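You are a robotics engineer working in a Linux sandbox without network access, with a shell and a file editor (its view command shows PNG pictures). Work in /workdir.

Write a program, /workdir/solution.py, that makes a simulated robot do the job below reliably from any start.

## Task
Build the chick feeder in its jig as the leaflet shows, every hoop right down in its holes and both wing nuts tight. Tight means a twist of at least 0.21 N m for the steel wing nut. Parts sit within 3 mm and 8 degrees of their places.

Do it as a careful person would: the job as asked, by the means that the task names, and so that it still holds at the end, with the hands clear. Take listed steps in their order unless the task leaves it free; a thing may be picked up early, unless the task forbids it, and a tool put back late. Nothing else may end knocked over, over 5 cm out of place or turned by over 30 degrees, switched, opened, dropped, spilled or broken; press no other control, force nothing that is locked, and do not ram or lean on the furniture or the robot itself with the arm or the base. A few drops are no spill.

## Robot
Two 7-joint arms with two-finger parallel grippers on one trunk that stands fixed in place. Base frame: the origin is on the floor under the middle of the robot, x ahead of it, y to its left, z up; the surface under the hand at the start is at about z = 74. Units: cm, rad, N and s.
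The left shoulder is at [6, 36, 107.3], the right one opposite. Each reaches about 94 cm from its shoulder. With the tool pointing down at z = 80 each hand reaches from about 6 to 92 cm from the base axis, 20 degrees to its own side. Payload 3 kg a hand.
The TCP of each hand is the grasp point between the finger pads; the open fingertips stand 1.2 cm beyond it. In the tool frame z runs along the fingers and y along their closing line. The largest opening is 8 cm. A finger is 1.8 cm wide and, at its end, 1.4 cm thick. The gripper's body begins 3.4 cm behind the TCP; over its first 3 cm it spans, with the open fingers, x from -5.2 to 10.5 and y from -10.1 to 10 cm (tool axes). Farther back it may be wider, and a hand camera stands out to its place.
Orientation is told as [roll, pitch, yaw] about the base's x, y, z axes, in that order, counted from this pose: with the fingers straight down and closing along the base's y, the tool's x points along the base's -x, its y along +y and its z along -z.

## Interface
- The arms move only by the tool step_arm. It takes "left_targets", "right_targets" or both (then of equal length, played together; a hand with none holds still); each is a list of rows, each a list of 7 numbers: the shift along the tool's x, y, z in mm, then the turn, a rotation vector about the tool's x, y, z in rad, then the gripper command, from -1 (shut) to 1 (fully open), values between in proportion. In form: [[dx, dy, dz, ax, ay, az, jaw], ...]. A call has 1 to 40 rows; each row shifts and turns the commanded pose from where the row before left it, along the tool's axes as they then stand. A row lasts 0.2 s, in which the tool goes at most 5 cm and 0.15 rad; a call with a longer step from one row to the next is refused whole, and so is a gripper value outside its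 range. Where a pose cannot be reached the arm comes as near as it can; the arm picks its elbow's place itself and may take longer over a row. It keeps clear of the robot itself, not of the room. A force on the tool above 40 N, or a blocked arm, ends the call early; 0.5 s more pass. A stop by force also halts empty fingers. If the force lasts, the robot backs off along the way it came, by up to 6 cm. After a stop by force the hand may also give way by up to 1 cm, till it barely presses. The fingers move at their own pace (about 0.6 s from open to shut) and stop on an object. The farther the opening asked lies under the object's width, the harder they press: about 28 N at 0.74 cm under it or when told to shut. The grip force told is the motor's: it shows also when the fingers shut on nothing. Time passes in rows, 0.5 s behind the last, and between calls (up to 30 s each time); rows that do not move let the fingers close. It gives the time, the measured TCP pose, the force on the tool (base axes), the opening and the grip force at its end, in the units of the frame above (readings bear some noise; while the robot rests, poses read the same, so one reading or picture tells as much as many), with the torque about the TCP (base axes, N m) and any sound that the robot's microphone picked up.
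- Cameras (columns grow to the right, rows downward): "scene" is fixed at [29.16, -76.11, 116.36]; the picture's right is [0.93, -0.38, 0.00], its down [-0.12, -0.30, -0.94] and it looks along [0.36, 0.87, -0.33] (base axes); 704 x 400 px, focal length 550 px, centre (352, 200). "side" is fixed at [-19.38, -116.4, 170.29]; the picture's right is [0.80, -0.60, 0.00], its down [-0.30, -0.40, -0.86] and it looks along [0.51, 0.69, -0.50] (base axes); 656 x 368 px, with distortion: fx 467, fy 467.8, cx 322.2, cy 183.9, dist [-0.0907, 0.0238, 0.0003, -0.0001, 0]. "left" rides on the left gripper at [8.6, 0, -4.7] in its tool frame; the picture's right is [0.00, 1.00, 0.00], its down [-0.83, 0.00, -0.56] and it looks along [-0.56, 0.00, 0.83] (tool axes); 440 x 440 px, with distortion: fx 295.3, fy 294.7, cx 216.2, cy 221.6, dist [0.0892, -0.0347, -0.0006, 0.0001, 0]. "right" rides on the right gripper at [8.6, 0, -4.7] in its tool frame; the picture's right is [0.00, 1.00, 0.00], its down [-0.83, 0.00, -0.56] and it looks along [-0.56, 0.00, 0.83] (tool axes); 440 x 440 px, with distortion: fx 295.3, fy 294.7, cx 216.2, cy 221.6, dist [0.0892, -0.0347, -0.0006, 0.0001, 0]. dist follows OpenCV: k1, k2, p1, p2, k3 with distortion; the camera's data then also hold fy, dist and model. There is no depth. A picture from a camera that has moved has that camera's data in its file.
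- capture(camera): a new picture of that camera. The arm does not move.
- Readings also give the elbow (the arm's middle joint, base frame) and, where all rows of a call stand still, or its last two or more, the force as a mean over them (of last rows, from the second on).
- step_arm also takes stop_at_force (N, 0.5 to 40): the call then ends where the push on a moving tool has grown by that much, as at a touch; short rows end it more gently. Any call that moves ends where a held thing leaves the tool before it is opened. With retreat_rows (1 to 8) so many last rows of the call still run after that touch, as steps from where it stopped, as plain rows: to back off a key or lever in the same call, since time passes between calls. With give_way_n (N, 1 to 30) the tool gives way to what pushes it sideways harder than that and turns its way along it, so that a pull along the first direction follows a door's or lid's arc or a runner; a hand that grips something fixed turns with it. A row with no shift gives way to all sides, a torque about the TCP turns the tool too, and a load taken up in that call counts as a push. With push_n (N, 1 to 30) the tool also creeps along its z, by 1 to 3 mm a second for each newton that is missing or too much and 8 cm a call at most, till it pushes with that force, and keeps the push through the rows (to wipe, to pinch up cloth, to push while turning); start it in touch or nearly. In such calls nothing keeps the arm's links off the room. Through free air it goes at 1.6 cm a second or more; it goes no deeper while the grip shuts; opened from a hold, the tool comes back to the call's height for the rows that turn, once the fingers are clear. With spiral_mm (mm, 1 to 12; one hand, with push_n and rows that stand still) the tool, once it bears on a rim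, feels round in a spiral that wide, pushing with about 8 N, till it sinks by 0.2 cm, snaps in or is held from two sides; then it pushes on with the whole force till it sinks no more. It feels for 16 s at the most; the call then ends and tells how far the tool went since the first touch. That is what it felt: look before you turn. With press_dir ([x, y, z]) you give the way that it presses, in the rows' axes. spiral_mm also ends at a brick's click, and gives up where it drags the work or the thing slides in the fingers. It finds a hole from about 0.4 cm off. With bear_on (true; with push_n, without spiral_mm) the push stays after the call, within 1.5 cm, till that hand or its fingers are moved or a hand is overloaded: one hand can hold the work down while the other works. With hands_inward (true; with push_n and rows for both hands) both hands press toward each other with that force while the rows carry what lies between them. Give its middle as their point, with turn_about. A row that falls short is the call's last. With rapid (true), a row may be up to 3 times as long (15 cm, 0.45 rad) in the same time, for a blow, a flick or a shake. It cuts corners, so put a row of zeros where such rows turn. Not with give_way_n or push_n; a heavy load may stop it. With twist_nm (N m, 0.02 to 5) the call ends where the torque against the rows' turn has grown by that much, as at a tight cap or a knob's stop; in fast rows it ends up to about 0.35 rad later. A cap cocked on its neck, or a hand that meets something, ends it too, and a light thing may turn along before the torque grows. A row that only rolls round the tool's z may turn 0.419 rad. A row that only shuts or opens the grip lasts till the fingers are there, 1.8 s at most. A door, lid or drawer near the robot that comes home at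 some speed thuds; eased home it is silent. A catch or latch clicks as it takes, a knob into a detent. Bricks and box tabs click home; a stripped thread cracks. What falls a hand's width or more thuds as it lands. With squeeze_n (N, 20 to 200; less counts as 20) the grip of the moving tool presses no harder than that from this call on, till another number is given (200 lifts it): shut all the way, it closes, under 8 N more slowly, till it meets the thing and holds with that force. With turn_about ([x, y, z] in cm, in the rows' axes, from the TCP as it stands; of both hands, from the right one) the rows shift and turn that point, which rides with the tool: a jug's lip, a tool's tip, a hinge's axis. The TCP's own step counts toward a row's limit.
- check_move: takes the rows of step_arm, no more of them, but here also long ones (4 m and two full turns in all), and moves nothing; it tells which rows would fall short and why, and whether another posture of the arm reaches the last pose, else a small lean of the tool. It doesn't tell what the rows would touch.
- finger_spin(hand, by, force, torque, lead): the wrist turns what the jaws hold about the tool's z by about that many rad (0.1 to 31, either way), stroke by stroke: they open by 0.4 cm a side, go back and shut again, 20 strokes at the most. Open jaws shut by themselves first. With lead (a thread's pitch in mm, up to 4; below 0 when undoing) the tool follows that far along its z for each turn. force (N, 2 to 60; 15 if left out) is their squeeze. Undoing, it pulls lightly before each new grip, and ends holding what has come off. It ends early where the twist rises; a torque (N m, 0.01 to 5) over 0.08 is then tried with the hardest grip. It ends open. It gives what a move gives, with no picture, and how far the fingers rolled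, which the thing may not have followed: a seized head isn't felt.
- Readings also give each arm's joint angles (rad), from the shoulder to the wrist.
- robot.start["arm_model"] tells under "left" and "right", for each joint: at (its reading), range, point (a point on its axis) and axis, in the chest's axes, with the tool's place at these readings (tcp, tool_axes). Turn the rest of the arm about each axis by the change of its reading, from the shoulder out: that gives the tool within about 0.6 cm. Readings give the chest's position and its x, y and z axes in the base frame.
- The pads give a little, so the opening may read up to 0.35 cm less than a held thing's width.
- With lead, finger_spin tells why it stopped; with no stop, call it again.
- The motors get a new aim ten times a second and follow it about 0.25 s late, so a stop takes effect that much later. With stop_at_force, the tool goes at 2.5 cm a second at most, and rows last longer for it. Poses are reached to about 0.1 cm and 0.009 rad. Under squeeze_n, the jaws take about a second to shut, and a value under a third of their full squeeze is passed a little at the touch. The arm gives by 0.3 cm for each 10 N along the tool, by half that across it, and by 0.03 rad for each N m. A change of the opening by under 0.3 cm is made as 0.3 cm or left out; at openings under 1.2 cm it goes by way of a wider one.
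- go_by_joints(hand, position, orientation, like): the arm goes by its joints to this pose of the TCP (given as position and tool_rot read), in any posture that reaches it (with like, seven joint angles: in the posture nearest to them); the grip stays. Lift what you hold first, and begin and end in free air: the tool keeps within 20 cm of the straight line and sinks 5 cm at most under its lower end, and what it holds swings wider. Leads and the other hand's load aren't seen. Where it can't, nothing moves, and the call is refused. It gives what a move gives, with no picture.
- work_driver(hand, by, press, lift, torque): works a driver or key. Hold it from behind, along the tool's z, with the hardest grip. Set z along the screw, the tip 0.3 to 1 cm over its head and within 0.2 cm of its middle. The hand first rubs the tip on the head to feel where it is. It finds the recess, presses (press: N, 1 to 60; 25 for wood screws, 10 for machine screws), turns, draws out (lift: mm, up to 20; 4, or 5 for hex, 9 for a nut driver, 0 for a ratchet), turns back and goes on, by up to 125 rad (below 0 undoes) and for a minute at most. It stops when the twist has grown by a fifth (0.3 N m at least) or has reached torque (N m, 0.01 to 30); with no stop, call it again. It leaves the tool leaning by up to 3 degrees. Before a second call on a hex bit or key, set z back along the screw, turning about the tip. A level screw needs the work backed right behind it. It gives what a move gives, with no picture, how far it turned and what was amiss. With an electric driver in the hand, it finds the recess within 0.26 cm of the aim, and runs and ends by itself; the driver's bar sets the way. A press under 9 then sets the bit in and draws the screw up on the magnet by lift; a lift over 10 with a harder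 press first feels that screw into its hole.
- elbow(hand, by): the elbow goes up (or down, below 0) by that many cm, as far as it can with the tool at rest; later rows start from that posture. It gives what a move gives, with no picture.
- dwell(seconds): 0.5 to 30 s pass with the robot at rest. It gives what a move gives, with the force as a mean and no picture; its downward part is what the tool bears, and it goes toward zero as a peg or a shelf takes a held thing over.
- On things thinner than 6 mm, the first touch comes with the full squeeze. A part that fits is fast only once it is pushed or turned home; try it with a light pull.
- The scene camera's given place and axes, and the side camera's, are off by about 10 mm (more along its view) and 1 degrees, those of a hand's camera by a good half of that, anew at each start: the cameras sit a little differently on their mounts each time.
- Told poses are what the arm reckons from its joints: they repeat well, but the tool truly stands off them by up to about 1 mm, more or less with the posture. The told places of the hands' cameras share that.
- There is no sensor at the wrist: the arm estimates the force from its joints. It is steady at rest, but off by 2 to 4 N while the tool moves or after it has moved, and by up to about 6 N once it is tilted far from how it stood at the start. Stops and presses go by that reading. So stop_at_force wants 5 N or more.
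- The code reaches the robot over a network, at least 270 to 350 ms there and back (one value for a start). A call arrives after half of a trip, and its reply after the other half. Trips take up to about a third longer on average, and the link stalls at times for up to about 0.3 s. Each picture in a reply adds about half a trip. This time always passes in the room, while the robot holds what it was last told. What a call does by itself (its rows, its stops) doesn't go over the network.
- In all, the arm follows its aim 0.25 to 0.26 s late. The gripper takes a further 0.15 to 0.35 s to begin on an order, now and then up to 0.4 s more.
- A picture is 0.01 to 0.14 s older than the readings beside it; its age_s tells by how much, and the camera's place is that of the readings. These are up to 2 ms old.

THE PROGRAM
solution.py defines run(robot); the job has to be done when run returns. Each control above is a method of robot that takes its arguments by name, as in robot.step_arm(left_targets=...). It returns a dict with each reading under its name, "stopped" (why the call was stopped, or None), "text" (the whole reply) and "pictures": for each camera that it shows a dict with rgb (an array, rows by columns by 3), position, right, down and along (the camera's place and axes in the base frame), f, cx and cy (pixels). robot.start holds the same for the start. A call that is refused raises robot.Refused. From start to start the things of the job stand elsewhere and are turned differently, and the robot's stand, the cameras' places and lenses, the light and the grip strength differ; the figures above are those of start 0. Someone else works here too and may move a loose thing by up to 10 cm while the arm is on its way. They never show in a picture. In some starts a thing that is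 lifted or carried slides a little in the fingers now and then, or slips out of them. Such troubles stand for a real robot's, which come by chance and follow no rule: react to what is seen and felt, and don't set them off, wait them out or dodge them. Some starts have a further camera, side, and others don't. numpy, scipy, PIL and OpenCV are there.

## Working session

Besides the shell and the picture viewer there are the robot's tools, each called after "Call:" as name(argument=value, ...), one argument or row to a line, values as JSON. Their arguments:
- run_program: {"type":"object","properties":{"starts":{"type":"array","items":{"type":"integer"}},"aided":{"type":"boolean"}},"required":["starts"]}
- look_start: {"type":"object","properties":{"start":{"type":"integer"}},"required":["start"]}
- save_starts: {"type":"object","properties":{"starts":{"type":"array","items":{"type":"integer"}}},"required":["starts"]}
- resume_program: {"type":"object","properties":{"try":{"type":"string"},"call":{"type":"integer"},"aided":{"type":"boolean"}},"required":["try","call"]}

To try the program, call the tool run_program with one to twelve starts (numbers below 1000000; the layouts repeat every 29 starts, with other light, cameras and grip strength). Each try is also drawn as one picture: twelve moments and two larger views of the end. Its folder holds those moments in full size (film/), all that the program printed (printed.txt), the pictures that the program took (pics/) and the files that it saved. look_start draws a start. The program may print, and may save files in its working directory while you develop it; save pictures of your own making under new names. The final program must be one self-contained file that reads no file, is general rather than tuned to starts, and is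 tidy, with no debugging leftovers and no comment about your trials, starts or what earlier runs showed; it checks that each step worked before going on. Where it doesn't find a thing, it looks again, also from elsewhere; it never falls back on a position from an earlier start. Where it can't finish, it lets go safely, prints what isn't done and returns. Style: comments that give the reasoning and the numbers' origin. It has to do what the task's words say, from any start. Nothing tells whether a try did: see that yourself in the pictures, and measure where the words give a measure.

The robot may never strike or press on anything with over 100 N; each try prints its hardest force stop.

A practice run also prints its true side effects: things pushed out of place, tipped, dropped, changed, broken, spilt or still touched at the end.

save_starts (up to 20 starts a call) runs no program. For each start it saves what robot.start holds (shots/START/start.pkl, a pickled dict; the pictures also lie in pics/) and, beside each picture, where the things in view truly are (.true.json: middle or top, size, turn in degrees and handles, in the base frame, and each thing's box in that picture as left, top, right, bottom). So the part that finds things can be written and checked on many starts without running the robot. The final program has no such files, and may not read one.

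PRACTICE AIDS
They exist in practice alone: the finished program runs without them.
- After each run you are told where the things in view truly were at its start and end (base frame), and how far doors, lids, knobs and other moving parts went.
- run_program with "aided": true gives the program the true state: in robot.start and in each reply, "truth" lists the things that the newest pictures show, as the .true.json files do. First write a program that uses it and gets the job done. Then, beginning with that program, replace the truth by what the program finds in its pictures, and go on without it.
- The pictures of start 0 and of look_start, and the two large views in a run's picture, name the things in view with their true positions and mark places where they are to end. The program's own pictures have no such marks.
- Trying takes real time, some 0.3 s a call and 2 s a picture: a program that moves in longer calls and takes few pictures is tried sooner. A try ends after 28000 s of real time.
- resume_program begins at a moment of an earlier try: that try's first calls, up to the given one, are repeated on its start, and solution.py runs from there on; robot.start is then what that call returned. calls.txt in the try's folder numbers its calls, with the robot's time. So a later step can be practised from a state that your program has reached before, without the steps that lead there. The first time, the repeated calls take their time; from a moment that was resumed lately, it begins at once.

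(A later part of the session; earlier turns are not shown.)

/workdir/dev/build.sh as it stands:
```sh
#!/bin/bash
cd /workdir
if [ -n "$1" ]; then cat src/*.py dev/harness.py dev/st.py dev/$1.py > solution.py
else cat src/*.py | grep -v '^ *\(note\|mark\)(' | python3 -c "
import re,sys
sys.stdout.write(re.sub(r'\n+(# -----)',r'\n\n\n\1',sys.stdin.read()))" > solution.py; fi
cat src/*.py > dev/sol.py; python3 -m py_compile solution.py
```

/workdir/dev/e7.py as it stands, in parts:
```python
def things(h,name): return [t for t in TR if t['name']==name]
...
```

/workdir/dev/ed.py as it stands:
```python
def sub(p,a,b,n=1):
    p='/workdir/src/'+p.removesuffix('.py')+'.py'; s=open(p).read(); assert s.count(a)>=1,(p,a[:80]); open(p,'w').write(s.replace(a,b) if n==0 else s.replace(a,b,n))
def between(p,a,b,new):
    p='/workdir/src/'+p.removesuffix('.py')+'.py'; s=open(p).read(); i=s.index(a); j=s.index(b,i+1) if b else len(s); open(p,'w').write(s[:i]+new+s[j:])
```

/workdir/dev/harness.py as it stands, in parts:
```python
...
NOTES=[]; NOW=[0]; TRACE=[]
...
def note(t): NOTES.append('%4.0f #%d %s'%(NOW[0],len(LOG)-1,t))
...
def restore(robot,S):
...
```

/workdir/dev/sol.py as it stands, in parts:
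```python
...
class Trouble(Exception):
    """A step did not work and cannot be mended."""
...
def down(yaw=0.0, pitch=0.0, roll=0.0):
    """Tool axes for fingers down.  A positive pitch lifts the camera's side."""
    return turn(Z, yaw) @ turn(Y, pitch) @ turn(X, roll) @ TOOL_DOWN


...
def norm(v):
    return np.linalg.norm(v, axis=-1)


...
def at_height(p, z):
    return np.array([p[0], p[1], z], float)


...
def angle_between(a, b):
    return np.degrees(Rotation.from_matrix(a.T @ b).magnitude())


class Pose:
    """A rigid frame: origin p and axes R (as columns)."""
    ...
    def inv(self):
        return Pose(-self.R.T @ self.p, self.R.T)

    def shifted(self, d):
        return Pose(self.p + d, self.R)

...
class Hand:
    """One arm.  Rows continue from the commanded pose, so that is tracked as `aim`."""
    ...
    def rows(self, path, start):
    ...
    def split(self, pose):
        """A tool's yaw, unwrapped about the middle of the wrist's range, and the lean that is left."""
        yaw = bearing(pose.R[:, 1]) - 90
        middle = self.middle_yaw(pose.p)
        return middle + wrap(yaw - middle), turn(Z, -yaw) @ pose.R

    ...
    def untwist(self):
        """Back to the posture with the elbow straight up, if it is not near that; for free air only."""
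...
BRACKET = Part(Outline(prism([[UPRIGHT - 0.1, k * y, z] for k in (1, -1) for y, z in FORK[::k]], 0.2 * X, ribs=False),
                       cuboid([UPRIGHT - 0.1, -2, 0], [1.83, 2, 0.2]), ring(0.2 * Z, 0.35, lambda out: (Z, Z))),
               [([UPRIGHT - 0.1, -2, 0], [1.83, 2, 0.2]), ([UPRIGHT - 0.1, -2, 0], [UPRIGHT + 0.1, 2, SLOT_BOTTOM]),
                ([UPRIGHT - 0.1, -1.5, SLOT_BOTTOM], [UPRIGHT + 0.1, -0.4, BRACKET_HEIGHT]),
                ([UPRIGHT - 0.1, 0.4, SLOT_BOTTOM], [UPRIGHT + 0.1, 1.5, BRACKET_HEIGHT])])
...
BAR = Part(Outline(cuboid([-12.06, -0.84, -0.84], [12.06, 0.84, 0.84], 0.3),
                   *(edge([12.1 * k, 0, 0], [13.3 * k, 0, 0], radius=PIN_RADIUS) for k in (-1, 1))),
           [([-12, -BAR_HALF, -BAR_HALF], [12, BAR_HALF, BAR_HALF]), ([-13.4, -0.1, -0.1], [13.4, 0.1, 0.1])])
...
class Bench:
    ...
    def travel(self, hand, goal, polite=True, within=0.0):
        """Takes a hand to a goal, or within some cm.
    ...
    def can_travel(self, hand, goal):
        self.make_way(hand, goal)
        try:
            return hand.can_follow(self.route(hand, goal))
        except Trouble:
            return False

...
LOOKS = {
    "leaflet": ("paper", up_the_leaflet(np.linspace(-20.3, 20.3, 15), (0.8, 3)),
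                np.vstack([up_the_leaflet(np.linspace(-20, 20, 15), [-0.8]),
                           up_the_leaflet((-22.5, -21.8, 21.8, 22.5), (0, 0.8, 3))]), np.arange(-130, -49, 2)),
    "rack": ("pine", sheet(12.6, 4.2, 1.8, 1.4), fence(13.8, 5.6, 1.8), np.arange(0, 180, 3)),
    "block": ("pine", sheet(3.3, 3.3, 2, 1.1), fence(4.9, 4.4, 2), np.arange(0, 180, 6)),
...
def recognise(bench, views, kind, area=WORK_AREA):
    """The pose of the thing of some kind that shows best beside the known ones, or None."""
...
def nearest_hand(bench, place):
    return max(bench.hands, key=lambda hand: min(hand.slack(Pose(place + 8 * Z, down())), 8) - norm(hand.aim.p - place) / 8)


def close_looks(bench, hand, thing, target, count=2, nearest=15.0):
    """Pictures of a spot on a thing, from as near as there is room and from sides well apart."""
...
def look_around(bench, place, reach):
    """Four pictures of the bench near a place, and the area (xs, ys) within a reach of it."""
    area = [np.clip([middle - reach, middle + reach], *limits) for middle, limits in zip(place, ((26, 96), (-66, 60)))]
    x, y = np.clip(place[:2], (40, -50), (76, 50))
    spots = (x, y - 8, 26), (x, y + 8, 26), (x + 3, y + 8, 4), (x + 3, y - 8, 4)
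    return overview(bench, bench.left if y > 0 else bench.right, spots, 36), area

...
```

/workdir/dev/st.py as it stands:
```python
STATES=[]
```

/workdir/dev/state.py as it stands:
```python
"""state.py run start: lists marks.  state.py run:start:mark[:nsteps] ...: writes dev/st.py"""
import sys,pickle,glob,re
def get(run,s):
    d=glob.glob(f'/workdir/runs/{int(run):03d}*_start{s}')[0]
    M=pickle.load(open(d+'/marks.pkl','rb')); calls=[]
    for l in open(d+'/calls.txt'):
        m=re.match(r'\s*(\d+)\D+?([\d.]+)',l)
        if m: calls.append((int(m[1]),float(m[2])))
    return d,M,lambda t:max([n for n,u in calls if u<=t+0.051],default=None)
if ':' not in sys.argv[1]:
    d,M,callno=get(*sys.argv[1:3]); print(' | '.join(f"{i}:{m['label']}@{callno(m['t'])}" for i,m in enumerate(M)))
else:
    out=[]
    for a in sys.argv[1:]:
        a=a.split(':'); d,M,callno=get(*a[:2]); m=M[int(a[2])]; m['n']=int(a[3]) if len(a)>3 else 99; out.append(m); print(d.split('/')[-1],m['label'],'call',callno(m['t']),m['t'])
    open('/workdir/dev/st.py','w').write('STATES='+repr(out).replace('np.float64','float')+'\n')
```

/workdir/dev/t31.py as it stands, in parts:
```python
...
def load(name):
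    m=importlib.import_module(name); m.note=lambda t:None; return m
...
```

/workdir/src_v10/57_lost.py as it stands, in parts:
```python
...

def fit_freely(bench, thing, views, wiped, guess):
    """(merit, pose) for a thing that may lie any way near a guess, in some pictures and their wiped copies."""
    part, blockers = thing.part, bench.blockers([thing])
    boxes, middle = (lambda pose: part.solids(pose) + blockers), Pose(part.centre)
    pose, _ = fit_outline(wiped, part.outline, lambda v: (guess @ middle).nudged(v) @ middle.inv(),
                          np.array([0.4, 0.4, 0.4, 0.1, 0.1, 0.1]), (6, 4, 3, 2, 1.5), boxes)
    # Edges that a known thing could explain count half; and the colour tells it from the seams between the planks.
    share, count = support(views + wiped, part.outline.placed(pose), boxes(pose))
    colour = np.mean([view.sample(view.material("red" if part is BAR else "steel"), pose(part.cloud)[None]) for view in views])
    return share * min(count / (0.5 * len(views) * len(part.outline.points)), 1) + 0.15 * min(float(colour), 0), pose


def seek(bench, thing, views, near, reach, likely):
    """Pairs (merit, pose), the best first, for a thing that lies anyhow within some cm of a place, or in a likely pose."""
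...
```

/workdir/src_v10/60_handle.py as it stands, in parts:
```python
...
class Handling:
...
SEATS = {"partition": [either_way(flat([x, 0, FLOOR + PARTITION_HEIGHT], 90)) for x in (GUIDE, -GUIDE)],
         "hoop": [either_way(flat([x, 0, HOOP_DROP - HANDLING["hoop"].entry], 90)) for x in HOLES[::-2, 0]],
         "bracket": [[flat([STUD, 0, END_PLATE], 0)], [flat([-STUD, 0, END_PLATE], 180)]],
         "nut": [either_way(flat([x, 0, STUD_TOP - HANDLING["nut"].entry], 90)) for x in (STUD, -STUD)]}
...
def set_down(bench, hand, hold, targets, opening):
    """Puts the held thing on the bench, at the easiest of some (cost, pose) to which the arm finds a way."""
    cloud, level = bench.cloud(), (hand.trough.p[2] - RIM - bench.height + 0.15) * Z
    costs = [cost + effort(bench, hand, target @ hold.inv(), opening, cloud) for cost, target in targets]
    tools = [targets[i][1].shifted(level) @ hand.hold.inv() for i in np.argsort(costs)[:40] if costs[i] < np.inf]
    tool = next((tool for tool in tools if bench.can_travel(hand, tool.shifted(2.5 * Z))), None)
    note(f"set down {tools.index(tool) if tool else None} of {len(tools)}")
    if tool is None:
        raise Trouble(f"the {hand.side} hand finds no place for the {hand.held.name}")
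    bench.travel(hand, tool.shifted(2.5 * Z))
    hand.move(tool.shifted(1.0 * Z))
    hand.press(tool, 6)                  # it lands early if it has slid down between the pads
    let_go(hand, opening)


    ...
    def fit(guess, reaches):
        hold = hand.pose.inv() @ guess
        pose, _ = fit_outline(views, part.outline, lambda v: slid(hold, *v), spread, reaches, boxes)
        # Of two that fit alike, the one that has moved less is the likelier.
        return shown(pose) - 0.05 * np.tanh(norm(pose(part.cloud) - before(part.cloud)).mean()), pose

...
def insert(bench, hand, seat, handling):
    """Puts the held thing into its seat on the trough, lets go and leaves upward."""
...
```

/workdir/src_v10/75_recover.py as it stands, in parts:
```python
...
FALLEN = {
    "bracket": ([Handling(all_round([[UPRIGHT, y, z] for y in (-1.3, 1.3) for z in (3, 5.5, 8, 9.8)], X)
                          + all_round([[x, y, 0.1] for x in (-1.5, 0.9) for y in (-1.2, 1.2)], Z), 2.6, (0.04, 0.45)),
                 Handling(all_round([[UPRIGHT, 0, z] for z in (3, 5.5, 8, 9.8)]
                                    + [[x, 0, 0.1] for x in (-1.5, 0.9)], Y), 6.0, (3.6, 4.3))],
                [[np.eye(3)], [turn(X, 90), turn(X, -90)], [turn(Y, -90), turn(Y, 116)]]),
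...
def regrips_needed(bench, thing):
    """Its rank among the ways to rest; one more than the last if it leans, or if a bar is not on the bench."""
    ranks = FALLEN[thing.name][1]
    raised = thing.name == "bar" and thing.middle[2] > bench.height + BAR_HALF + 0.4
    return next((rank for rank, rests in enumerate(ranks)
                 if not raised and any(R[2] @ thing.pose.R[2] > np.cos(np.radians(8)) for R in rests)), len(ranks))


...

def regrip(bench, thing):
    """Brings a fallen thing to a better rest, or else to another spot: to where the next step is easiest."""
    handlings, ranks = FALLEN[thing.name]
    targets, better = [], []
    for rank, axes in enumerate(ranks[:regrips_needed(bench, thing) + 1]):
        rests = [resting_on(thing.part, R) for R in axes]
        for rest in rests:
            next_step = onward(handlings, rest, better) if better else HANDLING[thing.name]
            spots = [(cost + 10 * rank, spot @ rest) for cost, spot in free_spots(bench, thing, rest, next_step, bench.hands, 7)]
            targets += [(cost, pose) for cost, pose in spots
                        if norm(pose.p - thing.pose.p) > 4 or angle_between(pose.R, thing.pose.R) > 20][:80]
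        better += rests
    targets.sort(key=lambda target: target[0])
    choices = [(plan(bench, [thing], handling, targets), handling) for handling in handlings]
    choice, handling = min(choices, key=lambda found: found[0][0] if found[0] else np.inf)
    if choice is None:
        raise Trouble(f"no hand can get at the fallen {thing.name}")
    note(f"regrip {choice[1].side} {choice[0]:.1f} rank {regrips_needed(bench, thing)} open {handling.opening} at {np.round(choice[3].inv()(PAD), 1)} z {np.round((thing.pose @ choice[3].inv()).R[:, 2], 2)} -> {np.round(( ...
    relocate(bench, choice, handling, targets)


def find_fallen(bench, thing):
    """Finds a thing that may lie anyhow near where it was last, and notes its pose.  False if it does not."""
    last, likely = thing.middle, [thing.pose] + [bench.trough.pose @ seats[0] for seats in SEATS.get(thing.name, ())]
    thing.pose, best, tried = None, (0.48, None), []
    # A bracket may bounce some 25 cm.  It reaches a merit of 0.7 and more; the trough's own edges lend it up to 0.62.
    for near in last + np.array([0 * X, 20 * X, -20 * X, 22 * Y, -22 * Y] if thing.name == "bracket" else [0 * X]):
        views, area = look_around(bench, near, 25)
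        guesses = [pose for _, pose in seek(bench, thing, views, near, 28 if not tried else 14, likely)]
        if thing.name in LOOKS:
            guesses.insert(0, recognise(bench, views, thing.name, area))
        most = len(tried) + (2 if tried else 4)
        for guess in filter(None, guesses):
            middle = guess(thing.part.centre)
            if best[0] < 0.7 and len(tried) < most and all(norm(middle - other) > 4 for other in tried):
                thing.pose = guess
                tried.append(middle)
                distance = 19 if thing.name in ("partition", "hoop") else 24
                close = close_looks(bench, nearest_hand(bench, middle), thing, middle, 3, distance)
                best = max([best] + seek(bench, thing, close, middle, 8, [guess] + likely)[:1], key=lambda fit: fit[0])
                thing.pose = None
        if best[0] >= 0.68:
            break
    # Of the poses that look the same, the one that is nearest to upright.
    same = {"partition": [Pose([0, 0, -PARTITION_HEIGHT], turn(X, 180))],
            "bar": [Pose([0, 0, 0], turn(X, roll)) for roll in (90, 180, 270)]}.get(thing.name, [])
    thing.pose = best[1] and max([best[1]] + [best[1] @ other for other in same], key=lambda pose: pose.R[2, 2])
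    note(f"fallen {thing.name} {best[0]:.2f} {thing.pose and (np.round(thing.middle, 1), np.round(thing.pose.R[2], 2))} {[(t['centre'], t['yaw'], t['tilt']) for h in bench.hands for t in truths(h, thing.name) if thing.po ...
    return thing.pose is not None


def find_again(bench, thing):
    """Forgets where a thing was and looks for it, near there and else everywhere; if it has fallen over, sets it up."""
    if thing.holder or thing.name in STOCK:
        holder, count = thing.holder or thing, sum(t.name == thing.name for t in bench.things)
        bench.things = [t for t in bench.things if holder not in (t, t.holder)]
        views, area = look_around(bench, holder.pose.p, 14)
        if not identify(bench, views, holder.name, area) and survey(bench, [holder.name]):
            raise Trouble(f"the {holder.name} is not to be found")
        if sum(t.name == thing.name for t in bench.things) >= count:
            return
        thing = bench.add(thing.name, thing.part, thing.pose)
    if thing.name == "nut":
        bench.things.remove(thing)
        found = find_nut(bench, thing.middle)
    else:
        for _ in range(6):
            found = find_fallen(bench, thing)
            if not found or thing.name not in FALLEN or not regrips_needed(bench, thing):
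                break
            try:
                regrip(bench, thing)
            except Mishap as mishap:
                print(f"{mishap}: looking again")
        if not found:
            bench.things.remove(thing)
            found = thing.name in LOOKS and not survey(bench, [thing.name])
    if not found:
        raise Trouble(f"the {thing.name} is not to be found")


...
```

```bash
cd /workdir/dev && cat > /tmp/edit1.py <<'EOF'
from ed import *
sub('57_lost.py','''def fit_freely(bench''','''def buried(bench, points, boxes):
    """The share of some points that lie over 3 mm deep in the bench or in some boxes (pose, low, high)."""
    inside = [(np.abs(pose.inv()(points) - (low + high) / 2) < (high - low) / 2 - 0.3).all(1) for pose, low, high in boxes]
    return np.any(inside + [points[:, 2] < bench.height - 0.3], 0).mean()


def fit_freely(bench''')
sub('57_lost.py','''    return share * min(count / (0.5 * len(views) * len(part.outline.points)), 1) + 0.15 * min(float(colour), 0), pose
''','''    merit = share * min(count / (0.5 * len(views) * len(part.outline.points)), 1) + 0.15 * min(float(colour), 0)
    # A long part also fits the trough's walls, but only by sinking into them; the others do stand in holes and slots.
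    return merit - 1.5 * buried(bench, pose(part.cloud), blockers) * (part in (BRACKET, BAR)), pose
''')
between('75_recover.py','def find_fallen(','    # Of the poses that look the same','''def sightings(bench, thing, last, likely):
    """Poses in which a fallen thing may show from afar: the best few near its last place, then clear ones farther off."""
    # A bracket may bounce some 30 cm.  Up to 14 cm off the pictures' middle its merit is over 0.65, a wrong one's under 0.6.
    grid = [np.array([x, y, 0]) for x in (40, 60, 78) for y in range(-44, 45, 22)] if thing.name == "bracket" else []
    farther = sorted((place for place in grid if 10 < norm((place - last)[:2]) < 45), key=lambda place: norm(place - last))
    for near in [last] + farther:
        views, area = look_around(bench, near, 25)
        fits = seek(bench, thing, views, near, 28, likely)
        guesses = [pose for merit, pose in fits if near is last or merit > 0.6]
        if near is last and thing.name in LOOKS:
            guesses.insert(0, recognise(bench, views, thing.name, area))
        middles = []
        for guess in filter(None, guesses):
            if len(middles) < 4 and all(norm(guess(thing.part.centre) - other) > 4 for other in middles):
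                middles.append(guess(thing.part.centre))
                yield guess


def find_fallen(bench, thing):
    """Finds a thing that may lie anyhow, and notes its pose.  False if it does not."""
    last, likely = thing.middle, [thing.pose] + [bench.trough.pose @ seats[0] for seats in SEATS.get(thing.name, ())]
    thing.pose, best = None, (0.48, None)
    for guess in sightings(bench, thing, last, likely):
        thing.pose = guess               # for now, so that the hand keeps clear of it
        middle, distance = thing.middle, 19 if thing.name in ("partition", "hoop") else 24
        close = close_looks(bench, nearest_hand(bench, middle), thing, middle, 3, distance)
        best = max([best] + seek(bench, thing, close, middle, 8, [guess] + likely)[:1], key=lambda fit: fit[0])
        thing.pose = None
        if best[0] > 0.66:
            break
''')
sub('60_handle.py','''    tool = next((tool for tool in tools if bench.can_travel(hand, tool.shifted(2.5 * Z))), None)
    note(f"set down''','''    first_open = lambda tools: next((tool for tool in tools if bench.can_travel(hand, tool.shifted(2.5 * Z))), None)
    tool = first_open(tools[:6])
    if tool is None:                     # from straight down, the wrist can lean any way
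        bench.travel(hand, Pose(at_height(hand.aim.p, bench.height + 26), down(hand.split(hand.aim)[0])))
        hand.untwist()
        tool = first_open(tools)
    note(f"set down''')
EOF
cat ed.py; PYTHONPATH=. python3 /tmp/edit1.py; cat > e28.py <<'EOF'

def main(robot):
    B=restore(robot,STATES[0]); t=B.things[int(STATES[0]['label'].split(':')[1])]
    cm=robot.check_move
    def can(s,path):
        stride=len(path)//40+1; rows=s.rows(path[(len(path)-1)%stride::stride],s.aim)
        text=cm(**{s.side+'_targets':rows})['text']
        if 'fall short' in text and sum('CAN' in n for n in NOTES)%3==0: note('CAN q%s n%d -> %s z%s yaw %.0f: %s'%(np.round(s.joints,1),len(rows),np.round(path[-1].p),np.round(path[-1].R[:,2],1),s.split(path[-1])[0],text[:420]))
        elif 'fall short' in text: note('CAN no')
        return 'fall short' not in text
    Hand.can_follow=can
    global regrip; rg=regrip; n=[0]
    def rg2(b,th):
        n[0]+=1
        if n[0]>3: raise Trouble('enough')
        rg(b,th)
    regrip=rg2
    try: find_again(B,t)
    except Trouble as e: print(e)
    print('\n'.join([n[:560] for n in NOTES if any(k in n for k in('CAN q','set down','regrip','fallen','STUCK'))][:22]))
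EOF
cd .. && python3 dev/state.py 052:216:17 && dev/build.sh e28
```

```text
def sub(p,a,b,n=1):
    p='/workdir/src/'+p.removesuffix('.py')+'.py'; s=open(p).read(); assert s.count(a)>=1,(p,a[:80]); open(p,'w').write(s.replace(a,b) if n==0 else s.replace(a,b,n))
def between(p,a,b,new):
    p='/workdir/src/'+p.removesuffix('.py')+'.py'; s=open(p).read(); i=s.index(a); j=s.index(b,i+1) if b else len(s); open(p,'w').write(s[:i]+new+s[j:])
052_start216 mishap:16 call 776 1442.0
```

```bash
cd /workdir && python3 dev/state.py 052:216:15 && dev/build.sh e28
```

```text
052_start216 mishap:15 call 436 745.7
```

Call:
resume_program(
  try="runs/052_start216",
  call=436,
  aided=true,
)

```text
start 216: the program ran to its end; ended at 923 s after 70 calls; force stops 0; side effects: feeder post1 is still touched; picture: runs/053_start216/film.png
truly, at the start (base frame, cm): trough partition middle [48.2, 19.5, 77.2], turned -111.0 degrees; trough partition middle [46.8, 15.8, 77.2], turned -111.0 degrees; wire hoop middle [77.1, 28.4, 77.5], turned -93.0 degrees; wire hoop middle [76.9, 25.1, 77.5], turned -93.0 degrees; wire hoop middle [76.8, 21.9, 77.5], turned -93.0 degrees; wire hoop middle [76.6, 18.7, 77.5], turned -93.0 degrees; wire hoop middle [76.5, 15.5, 77.5], turned -93.0 degrees; wire hoop middle [76.3, 12.4, 77.5], turned -93.0 degrees; wire hoop middle [76.2, 9.1, 77.5], turned -93.0 degrees; wire hoop middle [76.0, 6.0, 77.5], turned -93.0 degrees; fork bracket middle [69.3, -19.7, 80.2], turned 42.0 degrees; fork bracket middle [46.5, -19.9, 80.2], turned 66.0 degrees; red spinner bar middle [77.2, -21.1, 74.8], turned -91.0 degrees; steel wing nut middle [69.8, -11.5, 74.7], turned -112.0 degrees; steel wing nut middle [61.8, -25.8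, 74.7], turned 178.0 degrees; partition block middle [47.5, 17.7, 75.0], turned -111.0 degrees
truly, at the end (base frame, cm): trough partition middle [59.1, 3.6, 78.1], turned -90.0 degrees; trough partition middle [59.1, -7.6, 78.1], turned -90.0 degrees; wire hoop middle [59.1, 8.0, 80.9], turned -90.0 degrees; wire hoop middle [59.1, 5.3, 80.9], turned -90.0 degrees; wire hoop middle [59.2, 2.5, 80.9], turned -90.0 degrees; wire hoop middle [59.0, -0.4, 80.9], turned -90.0 degrees; wire hoop middle [59.0, -3.2, 80.9], turned -90.0 degrees; wire hoop middle [59.1, -6.0, 80.9], turned -90.0 degrees; wire hoop middle [59.1, -8.8, 80.9], turned -90.0 degrees; wire hoop middle [59.1, -11.6, 80.9], turned -90.0 degrees; fork bracket middle [69.3, -19.7, 80.2], turned 42.0 degrees; fork bracket middle [37.7, -15.9, 90.9], turned 179.0 degrees; red spinner bar middle [77.2, -21.1, 74.8], turned -91.0 degrees; steel wing nut middle [37.3, -1.6, 75.0], turned 53.0 degrees; steel wing nut middle [50.8, -35.0, 75.0], turned -89.0 degrees; feeder trough middle [59.1, -1.9, 77.3], turned -90.0 degrees
the right arm keeps its posture: it found no way there; nothing moved
the right arm is stuck: out of reach
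 780 #6 fallen bracket 0.87 (array([44.1, -4.4, 76.1]), array([-0.01, -1.  , -0.  ])) [([42.3, -6.3, 76.0], -175.0, 90)]
 780 #6 regrip right 13.6 rank 1 open 2.6 at [ 0.9 -1.2  0.1] z [ 0.19  0.02 -0.98] -> [ 0.17 -0.   -0.98] [ 37. -10.  76.] [ 0. -1.  0.]
 832 #9 set down 0 of 16
 875 #16 fallen bracket 0.89 (array([ 39.7, -13.9,  76. ]), array([-0.01, -1.  , -0.01])) [([37.7, -15.8, 76.0], 180.0, 90)]
 875 #16 regrip right 2.3 rank 1 open 2.6 at [-4.2 -1.3  9.8] z [ 0.01  0.51 -0.86] -> [-0.87  0.   -0.5 ] [ 40. -11.  74.] [0. 0. 1.]
 914 #19 CAN q[-0.5  0.6  0.5  2.4 -2.3 -0.3  0.7] n26 -> [ 42. -15.  87.] z[-0.9  0.  -0.5] yaw 0: right hand would fall short: row 11, 12, 13, 14, 15, 16, 17, 18, 19, 20, 21, 22, 23, 24, 25, 26 (row 11: joint 6, 7 at its end (1 is at the shoulder); short by 0.2 cm and 0.087 rad; another posture of the arm reaches the last pose)
 914 #19 CAN q[-0.5  0.6  0.5  2.4 -2.3 -0.3  0.7] n20 -> [ 42. -14.  87.] z[-0.6 -0.6 -0.5] yaw 45: right hand would fall short: row 9, 10, 11, 12, 13, 14, 15, 16, 17, 18, 19, 20 (row 9: joint 5, 6 at its end (1 is at the shoulder); short by 0.4 cm and 0.105 rad; another posture of the arm reaches the last pose)
 919 #19 STUCK right out of reach at [ 40.64 -19.52  89.82] for [ 40.662 -19.535 100.074] [-0.117  0.253  0.389  2.276 -2.854 -0.572  1.595] ch, approached as far as the arm can: row 4 (row 4: joint 5, 6 at its end (1 is at the shoulder); short by 3.4 cm and 0.087 rad)
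right joints allow a turn about the tool's z of: [0.524, -5.236]
chest position: [-0.0, -0.0, 107.3]
chest axes: [[1.0, 0.0, 0.0], [0.0, 1.0, -0.0001], [0.0, 0.0001, 1.0]]
 923 #19 STUCK right out of reach at [ 40.58 -19.49  92.71] for [ 40.662 -19.535 100.074] [-0.803  0.318  1.019  2.316 -2.85  -0.567  1.524] of reach, approached as far as the arm can: row 1 (row 1: joint 5, 6 at its end (1 is at the shoulder); short by 1.8 cm and 0.105 rad)
right joints allow a turn about the tool's z of: [0.524, -5.061]
chest position: [0.01, -0.01, 107.3]
chest axes: [[1.0, 0.0, 0.0], [0.0, 1.0, 0.0], [0.0, 0.0, 1.0]]
```

```bash
cd /workdir && python3 - <<'EOF'
import pickle,numpy as np,glob
np.set_printoptions(suppress=True,precision=2,linewidth=200)
L=pickle.load(open('runs/053_start216/log.pkl','rb'))
for i,e in enumerate(L): print(i,int(e['t']),e['tag'],e['side'][0],e['p'].round(0),e['R'][:,2].round(1),e['q'])
# how often is the wrist flipped in ordinary runs
import collections
C=collections.Counter()
for d in glob.glob('runs/04[134]_start*'):
    try: L=pickle.load(open(d+'/log.pkl','rb'))
    except Exception: continue
    for e in L:
        C['all']+=1
        if abs(e['q'][4])>1.5: C[(d[5:],e['tag'],'q6<0' if e['q'][5]<0 else 'q6>0')]+=1
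print(C)
EOF
```

```text
0 753 overview l [ 58.   1. 102.] [-0.4  0.  -0.9] [ 0.05  0.66  0.65  1.38 -0.1   1.59  0.69]
1 755 overview l [ 58.  17. 102.] [-0.4 -0.  -0.9] [-0.24  0.41  0.64  1.71 -0.06  1.52  0.42]
2 757 overview l [ 51.  17. 100.] [-0.1  0.  -1. ] [-0.29 -0.07  0.69  2.31  0.09  0.94  0.34]
3 759 overview l [ 51.   1. 100.] [-0.1  0.  -1. ] [-0.07  0.24  0.77  2.02 -0.14  1.01  0.77]
4 771 close_looks l [40. -1. 94.] [-0.1 -0.  -1. ] [-0.02  0.12  0.84  2.33 -0.03  0.78  0.84]
5 775 close_looks l [43.  3. 94.] [-0.   0.1 -1. ] [-0.22  0.15  0.97  2.32 -0.25  0.82 -0.65]
6 780 close_looks l [45. -4. 94.] [ 0.  -0.1 -1. ] [-0.44  0.59  1.28  2.19 -0.77  0.83 -2.89]
7 820 take r [40. -6. 85.] [ 0.2  0.  -1. ] [ 0.2   0.17  0.43  2.61 -0.68  0.27  1.18]
8 822 take r [40. -0. 82.] [ 0.2  0.  -1. ] [ 0.38  0.35  0.36  2.45 -0.84  0.3   1.42]
9 828 take r [40. -0. 77.] [ 0.2  0.  -1. ] [ 0.48  0.47  0.23  2.4  -1.01  0.24  1.57]
10 847 overview r [ 40. -22. 102.] [-0.4  0.  -0.9] [-0.01 -0.21  0.31  2.4   0.19  1.39  0.2 ]
11 850 overview r [ 41.  -6. 102.] [-0.4  0.  -0.9] [0.14 0.01 0.47 2.17 0.26 1.35 0.5 ]
12 853 overview r [ 33.  -6. 100.] [-0.1  0.  -1. ] [ 0.19 -0.38  0.62  2.59  0.33  0.94  0.58]
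13 855 overview r [ 33. -22. 100.] [-0.1  0.  -1. ] [ 0.14 -0.69  0.33  2.86  0.29  1.02  0.24]
14 865 close_looks r [ 36. -14.  92.] [-0.1 -0.  -1. ] [ 0.12 -0.23  0.52  2.74  0.26  0.7   0.43]
15 869 close_looks r [ 40. -17.  92.] [-0.  -0.1 -1. ] [ 0.22 -0.19  0.32  2.72 -0.03  0.65 -1.02]
16 875 close_looks r [36. -8. 90.] [ 0.1 -0.1 -1. ] [-0.16 -0.11  0.97  2.64 -0.13  0.62  1.97]
17 903 take r [ 47. -20.  85.] [ 0.   0.5 -0.9] [-0.26  0.55  0.3   2.16 -2.4  -0.57  0.91]
18 904 take r [ 40. -20.  81.] [ 0.   0.5 -0.9] [-0.46  0.55  0.45  2.4  -2.26 -0.39  0.67]
19 910 take r [ 41. -20.  77.] [ 0.   0.5 -0.9] [-0.5   0.69  0.47  2.37 -2.24 -0.3   0.57]
Counter({'all': 5845, ('041_start171', 'look_at_work', 'q6>0'): 10, ('041_start163', 'take', 'q6>0'): 5, ('041_start162', 'take', 'q6>0'): 3, ('041_start165', 'take', 'q6>0'): 2, ('044_start200', 'take', 'q6>0'): 2, ('044_start206', 'take', 'q6>0'): 2, ('041_start168', 'take', 'q6>0'): 2, ('044_start203', 'take', 'q6>0'): 2, ('044_start198', 'take', 'q6>0'): 1, ('044_start199', 'take', 'q6>0'): 1, ('041_start169', 'take', 'q6>0'): 1, ('041_start170', 'take', 'q6>0'): 1, ('041_start171', 'take', 'q6>0'): 1, ('044_start202', 'look_at_work', 'q6>0'): 1, ('044_start200', 'look_at_work', 'q6>0'): 1, ('044_start197', 'take', 'q6>0'): 1, ('041_start161', 'take', 'q6>0'): 1})
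```

```bash
cd /workdir/dev && cat > /tmp/edit2.py <<'EOF'
from ed import *
between('60_handle.py','    first_open = lambda','    note(f"set down','''    tool = next((tool for tool in tools if bench.can_travel(hand, tool.shifted(2.5 * Z))), None)
''')
sub('75_recover.py','''def regrip(bench, thing):
    """Brings a fallen thing to a better rest, or else to another spot: to where the next step is easiest."""''',
'''def regrip(bench, thing, been):
    """Brings a fallen thing to a better rest, or else clear of the poses it has been in: to where the next step is easiest."""''')
sub('75_recover.py','''            targets += [(cost, pose) for cost, pose in spots
                        if norm(pose.p - thing.pose.p) > 4 or angle_between(pose.R, thing.pose.R) > 20][:80]
''','''            targets += [(cost, pose) for cost, pose in spots
                        if all(norm(pose.p - old.p) > 4 * len(been) or angle_between(pose.R, old.R) > 20 for old in been)][:80]
''')
sub('75_recover.py','''    else:
        for _ in range(6):
            found = find_fallen(bench, thing)
            if not found or thing.name not in FALLEN or not regrips_needed(bench, thing):
                break
            try:
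                regrip(bench, thing)
''','''    else:
        been = []
        for _ in range(7):
            found = find_fallen(bench, thing)
            if not found or thing.name not in FALLEN or not regrips_needed(bench, thing):
                break
            been.append(thing.pose)
            try:
                regrip(bench, thing, been)
''')
EOF
PYTHONPATH=. python3 /tmp/edit2.py; sed -i 's/def rg2(b,th):/def rg2(b,th,been):/; s/rg(b,th)$/rg(b,th,been)/; s/if n\[0\]>3/if n[0]>5/' e28.py; sed -i "s/for k in('CAN q',/for k in(/" e28.py; cd .. && dev/build.sh e28
```

```text
(no output)
```

Call:
resume_program(
  try="runs/052_start216",
  call=436,
  aided=true,
)

```text
start 216: the program ran to its end; ended at 1078 s after 144 calls; force stops 0; side effects: none; picture: runs/054_start216/film.png
truly, at the start (base frame, cm): trough partition middle [48.2, 19.5, 77.2], turned -111.0 degrees; trough partition middle [46.8, 15.8, 77.2], turned -111.0 degrees; wire hoop middle [77.1, 28.4, 77.5], turned -93.0 degrees; wire hoop middle [76.9, 25.1, 77.5], turned -93.0 degrees; wire hoop middle [76.8, 21.9, 77.5], turned -93.0 degrees; wire hoop middle [76.6, 18.7, 77.5], turned -93.0 degrees; wire hoop middle [76.5, 15.5, 77.5], turned -93.0 degrees; wire hoop middle [76.3, 12.4, 77.5], turned -93.0 degrees; wire hoop middle [76.2, 9.1, 77.5], turned -93.0 degrees; wire hoop middle [76.0, 6.0, 77.5], turned -93.0 degrees; fork bracket middle [69.3, -19.7, 80.2], turned 42.0 degrees; fork bracket middle [46.5, -19.9, 80.2], turned 66.0 degrees; red spinner bar middle [77.2, -21.1, 74.8], turned -91.0 degrees; steel wing nut middle [69.8, -11.5, 74.7], turned -112.0 degrees; steel wing nut middle [61.8, -25.8, 74.7], turned 178.0 degrees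; partition block middle [47.5, 17.7, 75.0], turned -111.0 degrees
truly, at the end (base frame, cm): trough partition middle [59.1, 3.6, 78.1], turned -90.0 degrees; trough partition middle [59.1, -7.6, 78.1], turned -90.0 degrees; wire hoop middle [59.1, 8.0, 80.9], turned -90.0 degrees; wire hoop middle [59.1, 5.3, 80.9], turned -90.0 degrees; wire hoop middle [59.2, 2.5, 80.9], turned -90.0 degrees; wire hoop middle [59.0, -0.4, 80.9], turned -90.0 degrees; wire hoop middle [59.0, -3.2, 80.9], turned -90.0 degrees; wire hoop middle [59.1, -6.0, 80.9], turned -90.0 degrees; wire hoop middle [59.1, -8.8, 80.9], turned -90.0 degrees; wire hoop middle [59.1, -11.6, 80.9], turned -90.0 degrees; fork bracket middle [69.3, -19.7, 80.2], turned 42.0 degrees; fork bracket middle [39.9, -19.0, 80.2], turned 90.0 degrees; red spinner bar middle [77.2, -21.1, 74.8], turned -91.0 degrees; steel wing nut middle [37.3, -1.6, 75.0], turned 53.0 degrees; steel wing nut middle [50.8, -35.0, 75.0], turned -89.0 degrees; feeder trough middle [59.1, -1.9, 77.3], turned -90.0 degrees
 790 #6 fallen bracket 0.87 (array([44.1, -4.4, 76.1]), array([-0., -1., -0.])) [([42.3, -6.3, 76.0], -175.0, 90)]
 790 #6 regrip right 13.6 rank 1 open 2.6 at [ 0.9 -1.2  0.1] z [ 0.17  0.02 -0.98] -> [ 0.17 -0.   -0.98] [ 37. -10.  76.] [ 0. -1.  0.]
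 833 #9 set down 0 of 16
 873 #16 fallen bracket 0.88 (array([ 39.8, -13.9,  75.9]), array([-0.01, -1.  , -0.01])) [([37.8, -15.7, 76.0], -180.0, 90)]
 873 #16 regrip right 2.2 rank 1 open 2.6 at [-4.2 -1.3  9.8] z [ 0.    0.5  -0.86] -> [-0.87  0.   -0.5 ] [ 40. -11.  74.] [0. 0. 1.]
 913 #19 set down 25 of 37
 940 #19 STUCK right out of reach at [ 40.76 -34.66  89.89] for [ 40.49  -35.978 101.702] [ 0.244  0.159 -0.325  2.372 -2.876 -0.572  1.937] of reach, approached as far as the arm can: row 9 (row 9: joint 5, 6 at its end (1 is at the shoulder); short by 1.1 cm and 0.087 rad)
right joints allow a turn about the tool's z of: [0.175, -5.411]
chest position: [0.01, -0.01, 107.3]
chest axes: [[1.0, 0.0, 0.0], [0.0, 1.0, 0.0], [0.0, 0.0, 1.0]]
 983 #26 fallen bracket 0.87 (array([ 40.1, -27.9,  76. ]), array([-0.  , -1.  , -0.01])) [([38.2, -29.9, 76.0], -178.0, 90)]
 983 #26 regrip right 1.9 rank 1 open 2.6 at [-4.2 -1.3  9.8] z [-0.02  0.51 -0.86] -> [-0.87  0.   -0.5 ] [ 40. -18.  74.] [0. 0. 1.]
1032 #29 set down 0 of 39
1077 #36 fallen bracket 0.88 (array([ 39.9, -20.9,  78.3]), array([ 0., -0.,  1.])) [([39.9, -19.0, 80.2], 90.0, 0)]
```

```bash
cd /workdir && for s in 215 218 219; do python3 dev/state.py 052 $s | tr '|' '\n' | grep mishap | tr '\n' ' '; echo; done; cat > dev/e29.py <<'EOF'

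def main(robot):
    S=min(STATES,key=lambda S:abs(S['t']-robot.start['time_s']))
    B=restore(robot,S); t=B.things[int(S['label'].split(':')[1])]
    try: find_again(B,t)
    except Trouble as e: print(e)
    print('\n'.join([n[:130] for n in NOTES if any(k in n for k in('seek','set down','fallen','STUCK'))][:24]))
EOF
```

```text
 4:mishap:18@98   17:mishap:15@431 
 15:mishap:15@402 
 3:mishap:18@81   5:mishap:18@110   19:mishap:16@451   21:mishap:15@546 
```

```bash
cd /workdir && python3 dev/state.py 052:215:17 052:218:15 052:219:21 && dev/build.sh e29
```

```text
052_start215 mishap:15 call 431 747.2
052_start218 mishap:15 call 402 716.1
052_start219 mishap:15 call 546 1137.5
```

Call:
resume_program(
  try="runs/052_start215",
  call=431,
  aided=true,
)

```text
start 215: the program ran to its end; ended at 1087 s after 122 calls; force stops 0; side effects: none; picture: runs/055_start215/film.png
truly, at the start (base frame, cm): trough partition middle [57.1, 25.6, 77.2], turned -126.0 degrees; trough partition middle [54.7, 22.4, 77.2], turned -126.0 degrees; wire hoop middle [72.1, 21.0, 77.5], turned -79.0 degrees; wire hoop middle [72.7, 17.8, 77.5], turned -79.0 degrees; wire hoop middle [73.3, 14.6, 77.5], turned -79.0 degrees; wire hoop middle [73.9, 11.5, 77.5], turned -79.0 degrees; wire hoop middle [74.4, 8.3, 77.5], turned -79.0 degrees; wire hoop middle [75.0, 5.3, 77.5], turned -79.0 degrees; wire hoop middle [75.6, 2.0, 77.5], turned -79.0 degrees; wire hoop middle [76.2, -1.0, 77.5], turned -79.0 degrees; fork bracket middle [48.7, -18.2, 80.2], turned 134.0 degrees; fork bracket middle [54.5, -35.4, 80.2], turned -39.0 degrees; red spinner bar middle [79.3, -19.4, 74.8], turned -99.0 degrees; steel wing nut middle [68.1, -19.4, 74.7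], turned -102.0 degrees; steel wing nut middle [72.7, -17.5, 74.7], turned -99.0 degrees; partition block middle [55.9, 24.0, 75.0], turned -126.0 degrees
truly, at the end (base frame, cm): trough partition middle [59.1, -12.6, 78.1], turned -90.0 degrees; trough partition middle [59.1, -1.4, 78.1], turned -90.0 degrees; wire hoop middle [59.0, 3.0, 80.9], turned -90.0 degrees; wire hoop middle [59.1, 0.3, 80.9], turned -90.0 degrees; wire hoop middle [59.1, -2.6, 80.9], turned -90.0 degrees; wire hoop middle [59.0, -5.4, 80.9], turned -90.0 degrees; wire hoop middle [59.1, -8.2, 80.9], turned -90.0 degrees; wire hoop middle [59.1, -11.0, 80.9], turned -90.0 degrees; wire hoop middle [59.1, -13.8, 80.9], turned -90.0 degrees; wire hoop middle [59.0, -16.6, 80.9], turned -90.0 degrees; fork bracket middle [42.0, -21.2, 80.2], turned 0.0 degrees; fork bracket middle [54.5, -35.4, 80.2], turned -39.0 degrees; red spinner bar middle [79.3, -19.4, 74.8], turned -99.0 degrees; steel wing nut middle [39.6, 12.8, 75.0], turned -122.0 degrees; steel wing nut middle [40.1, -6.3, 75.0], turned 1.0 degrees; feeder trough middle [59.0, -7.0, 77.3], turned -90.0 degrees
 764 #3 seek [(np.float64(0.5), 55, -1, 80), (np.float64(0.49), 55, -1, 80), (np.float64(0.49), 55, -1, 80), (np.float64(0.48), 63
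 786 #6 seek [(np.float64(0.46), 56, 0, 81), (np.float64(0.44), 54, -5, 81), (np.float64(0.44), 56, 0, 80), (np.float64(0.44), 56,
 810 #9 seek [(np.float64(0.48), 66, -9, 78), (np.float64(0.46), 66, -9, 78), (np.float64(0.46), 66, -9, 78), (np.float64(0.46), 6
 832 #12 seek [(np.float64(0.47), 65, -12, 80), (np.float64(0.47), 65, -12, 80), (np.float64(0.46), 65, -12, 80), (np.float64(0.46
 854 #15 seek [(np.float64(0.4), 52, 32, 76), (np.float64(0.38), 52, 31, 76), (np.float64(0.36), 52, 31, 77), (np.float64(0.34), 5
 873 #19 seek [(np.float64(0.3), 56, 24, 77), (np.float64(0.3), 56, 24, 77), (np.float64(0.3), 56, 24, 77), (np.float64(0.26), 56,
 895 #23 seek [(np.float64(0.82), 41, -12, 76), (np.float64(0.82), 41, -12, 76), (np.float64(0.82), 41, -12, 76), (np.float64(0.82
 916 #26 seek [(np.float64(0.83), 41, -12, 76), (np.float64(0.83), 41, -12, 76), (np.float64(0.82), 41, -12, 76), (np.float64(0.82
 916 #26 fallen bracket 0.83 (array([ 41.2, -12.2,  76. ]), array([-0.  ,  1.  ,  0.02])) [([42.4, -14.7, 76.0], -23.0, 90)]
 952 #29 set down 0 of 18
 976 #33 seek [(np.float64(0.84), 40, -21, 76), (np.float64(0.84), 40, -21, 76), (np.float64(0.84), 40, -21, 76), (np.float64(0.84
 996 #36 seek [(np.float64(0.83), 40, -21, 76), (np.float64(0.83), 40, -21, 76), (np.float64(0.83), 40, -21, 76), (np.float64(0.83
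 996 #36 fallen bracket 0.83 (array([ 40.1, -21.2,  76. ]), array([0., 1., 0.])) [([42.8, -21.1, 76.0], 45.0, 90)]
1036 #39 set down 0 of 16
1065 #43 seek [(np.float64(0.81), 40, -21, 78), (np.float64(0.81), 40, -21, 78), (np.float64(0.81), 40, -21, 78), (np.float64(0.8)
1086 #46 seek [(np.float64(0.81), 40, -21, 78), (np.float64(0.81), 40, -21, 78), (np.float64(0.81), 40, -21, 78), (np.float64(0.81
1086 #46 fallen bracket 0.81 (array([ 40. , -21.2,  78.4]), array([-0., -0.,  1.])) [([42.0, -21.2, 80.2], 0.0, 0)]
```

Call:
resume_program(
  try="runs/052_start218",
  call=402,
  aided=true,
)

```text
start 218: the program ran to its end; ended at 756 s after 16 calls; force stops 0; side effects: none; picture: runs/056_start218/film.png
truly, at the start (base frame, cm): trough partition middle [48.5, 25.4, 77.2], turned -91.0 degrees; trough partition middle [48.5, 21.4, 77.2], turned -91.0 degrees; wire hoop middle [77.3, 32.9, 77.5], turned -102.0 degrees; wire hoop middle [76.6, 29.6, 77.5], turned -102.0 degrees; wire hoop middle [75.9, 26.5, 77.5], turned -102.0 degrees; wire hoop middle [75.3, 23.4, 77.5], turned -102.0 degrees; wire hoop middle [74.6, 20.2, 77.5], turned -102.0 degrees; wire hoop middle [74.0, 17.2, 77.5], turned -102.0 degrees; wire hoop middle [73.3, 14.0, 77.5], turned -102.0 degrees; wire hoop middle [72.6, 10.9, 77.5], turned -102.0 degrees; fork bracket middle [46.0, -32.8, 80.2], turned -93.0 degrees; fork bracket middle [57.8, -29.6, 80.2], turned -163.0 degrees; red spinner bar middle [79.1, -10.2, 74.8], turned -97.0 degrees; steel wing nut middle [69.0, 2.9, 74.7], turned -76.0 degrees; steel wing nut middle [70.4, -12.6, 74.7], turned 11.0 degrees; partition block middle [48.5, 23.4, 75.0], turned -91.0 degrees
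truly, at the end (base frame, cm): trough partition middle [59.1, 8.6, 78.1], turned -90.0 degrees; trough partition middle [59.1, -2.5, 78.1], turned -90.0 degrees; wire hoop middle [59.1, 13.1, 80.9], turned -90.0 degrees; wire hoop middle [59.1, 10.3, 80.9], turned -90.0 degrees; wire hoop middle [59.1, 7.5, 80.9], turned -90.0 degrees; wire hoop middle [59.1, 4.6, 80.9], turned -90.0 degrees; wire hoop middle [59.1, 1.8, 80.9], turned -90.0 degrees; wire hoop middle [59.1, -1.0, 80.9], turned -90.0 degrees; wire hoop middle [59.1, -3.8, 80.9], turned -90.0 degrees; wire hoop middle [59.0, -6.6, 80.9], turned -90.0 degrees; fork bracket middle [46.0, -32.8, 80.2], turned -93.0 degrees; fork bracket middle [58.3, 11.0, 89.9], turned 110.0 degrees; red spinner bar middle [79.1, -10.2, 74.8], turned -97.0 degrees; steel wing nut middle [39.4, -0.4, 75.0], turned 158.0 degrees; steel wing nut middle [40.1, -13.3, 75.0], turned 0.0 degrees; feeder trough middle [59.1, 3.0, 77.3], turned -90.0 degrees
 733 #3 seek [(np.float64(0.53), 55, 10, 80), (np.float64(0.5), 55, 10, 80), (np.float64(0.48), 55, 10, 80), (np.float64(0.48), 55
 755 #6 seek [(np.float64(0.68), 59, 9, 88), (np.float64(0.68), 59, 9, 88), (np.float64(0.68), 59, 9, 88), (np.float64(0.68), 59, 
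 755 #6 fallen bracket 0.68 (array([59. ,  9.1, 88.1]), array([ 0., -0.,  1.])) [([58.3, 11.0, 89.9], 110.0, 0)]
```

Call:
resume_program(
  try="runs/052_start219",
  call=546,
  aided=true,
)

```text
start 219: the program ran to its end; ended at 1641 s after 168 calls; force stops 0; side effects: none; picture: runs/057_start219/film.png
truly, at the start (base frame, cm): trough partition middle [58.5, 25.9, 77.2], turned -63.0 degrees; trough partition middle [60.3, 22.4, 77.2], turned -63.0 degrees; wire hoop middle [74.9, 14.9, 77.5], turned -94.0 degrees; wire hoop middle [74.6, 11.6, 77.5], turned -94.0 degrees; wire hoop middle [74.4, 8.4, 77.5], turned -94.0 degrees; wire hoop middle [74.2, 5.2, 77.5], turned -94.0 degrees; wire hoop middle [74.0, 2.0, 77.5], turned -94.0 degrees; wire hoop middle [73.7, -1.1, 77.5], turned -94.0 degrees; wire hoop middle [73.5, -4.4, 77.5], turned -94.0 degrees; wire hoop middle [73.3, -7.5, 77.5], turned -94.0 degrees; fork bracket middle [56.5, -40.9, 80.2], turned 141.0 degrees; fork bracket middle [48.9, -24.6, 80.2], turned 172.0 degrees; red spinner bar middle [76.2, -26.4, 74.8], turned 94.0 degrees; steel wing nut middle [67.8, -16.3, 74.7], turned 38.0 degrees; steel wing nut middle [69.8, -21.4, 74.7], turned 101.0 degrees; partition block middle [59.4, 24.1, 75.0], turned -63.0 degrees
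truly, at the end (base frame, cm): trough partition middle [59.0, -1.4, 78.1], turned -90.0 degrees; trough partition middle [59.0, -12.6, 78.1], turned -90.0 degrees; wire hoop middle [59.1, 2.5, 80.9], turned -90.0 degrees; wire hoop middle [59.0, 0.3, 80.9], turned -90.0 degrees; wire hoop middle [59.0, -2.6, 80.9], turned -90.0 degrees; wire hoop middle [59.0, -5.4, 80.9], turned -90.0 degrees; wire hoop middle [58.9, -8.1, 80.9], turned -90.0 degrees; wire hoop middle [58.9, -11.0, 80.9], turned -90.0 degrees; wire hoop middle [58.9, -13.7, 80.9], turned -90.0 degrees; wire hoop middle [58.9, -16.5, 80.9], turned -90.0 degrees; fork bracket middle [39.9, -44.1, 80.2], turned -91.0 degrees; fork bracket middle [41.4, 19.6, 80.2], turned -45.0 degrees; red spinner bar middle [76.2, -26.4, 74.8], turned 94.0 degrees; steel wing nut middle [70.9, -10.1, 74.7], turned 177.0 degrees; steel wing nut middle [39.6, -6.5, 75.0], turned 45.0 degrees; rusty burner middle [61.5, -65.0, 75.9], turned -90.0 degrees
4(0.38), 59, 1, 86), (np.float64(0.35), 59, 2, 86), (np.float64(0.34), 58, 2, 86), (np.float64(0.34), 59,
1241 #14 seek [(np.float64(0.44), 58, -7, 77), (np.float64(0.42), 58, -18, 80), (np.float64(0.4), 58, -12, 79), (np.float64(0.39),
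1261 #18 seek [(np.float64(0.54), 55, -3, 81), (np.float64(0.53), 55, -3, 81), (np.float64(0.53), 55, -2, 81), (np.float64(0.53), 
1282 #22 seek [(np.float64(0.36), 35, -13, 77), (np.float64(0.36), 35, -12, 77), (np.float64(0.36), 35, -12, 77), (np.float64(0.36
1301 #26 seek [(np.float64(0.42), 70, -18, 77), (np.float64(0.39), 70, -17, 77), (np.float64(0.39), 70, -17, 77), (np.float64(0.36
1321 #30 seek [(np.float64(0.65), 54, -9, 79), (np.float64(0.65), 53, -9, 80), (np.float64(0.65), 54, -9, 79), (np.float64(0.62), 
1342 #33 seek [(np.float64(0.56), 54, -6, 82), (np.float64(0.55), 53, -6, 82), (np.float64(0.55), 53, -6, 82), (np.float64(0.54), 
1364 #36 seek [(np.float64(0.48), 55, -2, 80), (np.float64(0.47), 55, -2, 80), (np.float64(0.47), 55, -2, 80), (np.float64(0.46), 
1383 #40 seek [(np.float64(0.6), 58, -12, 78), (np.float64(0.58), 58, -12, 78), (np.float64(0.58), 58, -12, 78), (np.float64(0.58)
1402 #42 seek [(np.float64(0.45), 60, -13, 80), (np.float64(0.44), 56, -13, 77), (np.float64(0.44), 59, -13, 80), (np.float64(0.44
1421 #46 seek [(np.float64(0.98), 67, -43, 77), (np.float64(0.97), 67, -43, 77), (np.float64(0.97), 67, -43, 77), (np.float64(0.97
1442 #49 seek [(np.float64(0.94), 67, -43, 77), (np.float64(0.94), 67, -43, 77), (np.float64(0.94), 67, -43, 77), (np.float64(0.94
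1442 #49 fallen bracket 0.94 (array([ 66.9, -42.5,  76.7]), array([-0.9 , -0.01, -0.43])) [([66.1, -42.4, 74.1], -19.0, 116)]
1486 #52 set down 0 of 40
1510 #56 seek [(np.float64(0.94), 45, -42, 77), (np.float64(0.94), 45, -42, 77), (np.float64(0.94), 45, -42, 77), (np.float64(0.94
1532 #59 seek [(np.float64(0.94), 45, -42, 77), (np.float64(0.94), 45, -42, 77), (np.float64(0.94), 45, -42, 77), (np.float64(0.94
1532 #59 fallen bracket 0.94 (array([ 45. , -42. ,  76.7]), array([-0.91,  0.01, -0.41])) [([45.8, -42.1, 74.1], -180.0, 116)]
1578 #62 set down 0 of 40
1619 #66 seek [(np.float64(0.89), 40, -42, 78), (np.float64(0.89), 40, -42, 78), (np.float64(0.89), 40, -42, 78), (np.float64(0.89
1640 #69 seek [(np.float64(0.89), 40, -42, 78), (np.float64(0.89), 40, -42, 78), (np.float64(0.89), 40, -42, 78), (np.float64(0.89
1640 #69 fallen bracket 0.89 (array([ 39.9, -42.1,  78.3]), array([-0.01, -0.  ,  1.  ])) [([39.9, -44.1, 80.2], -91.0, 0)]
```

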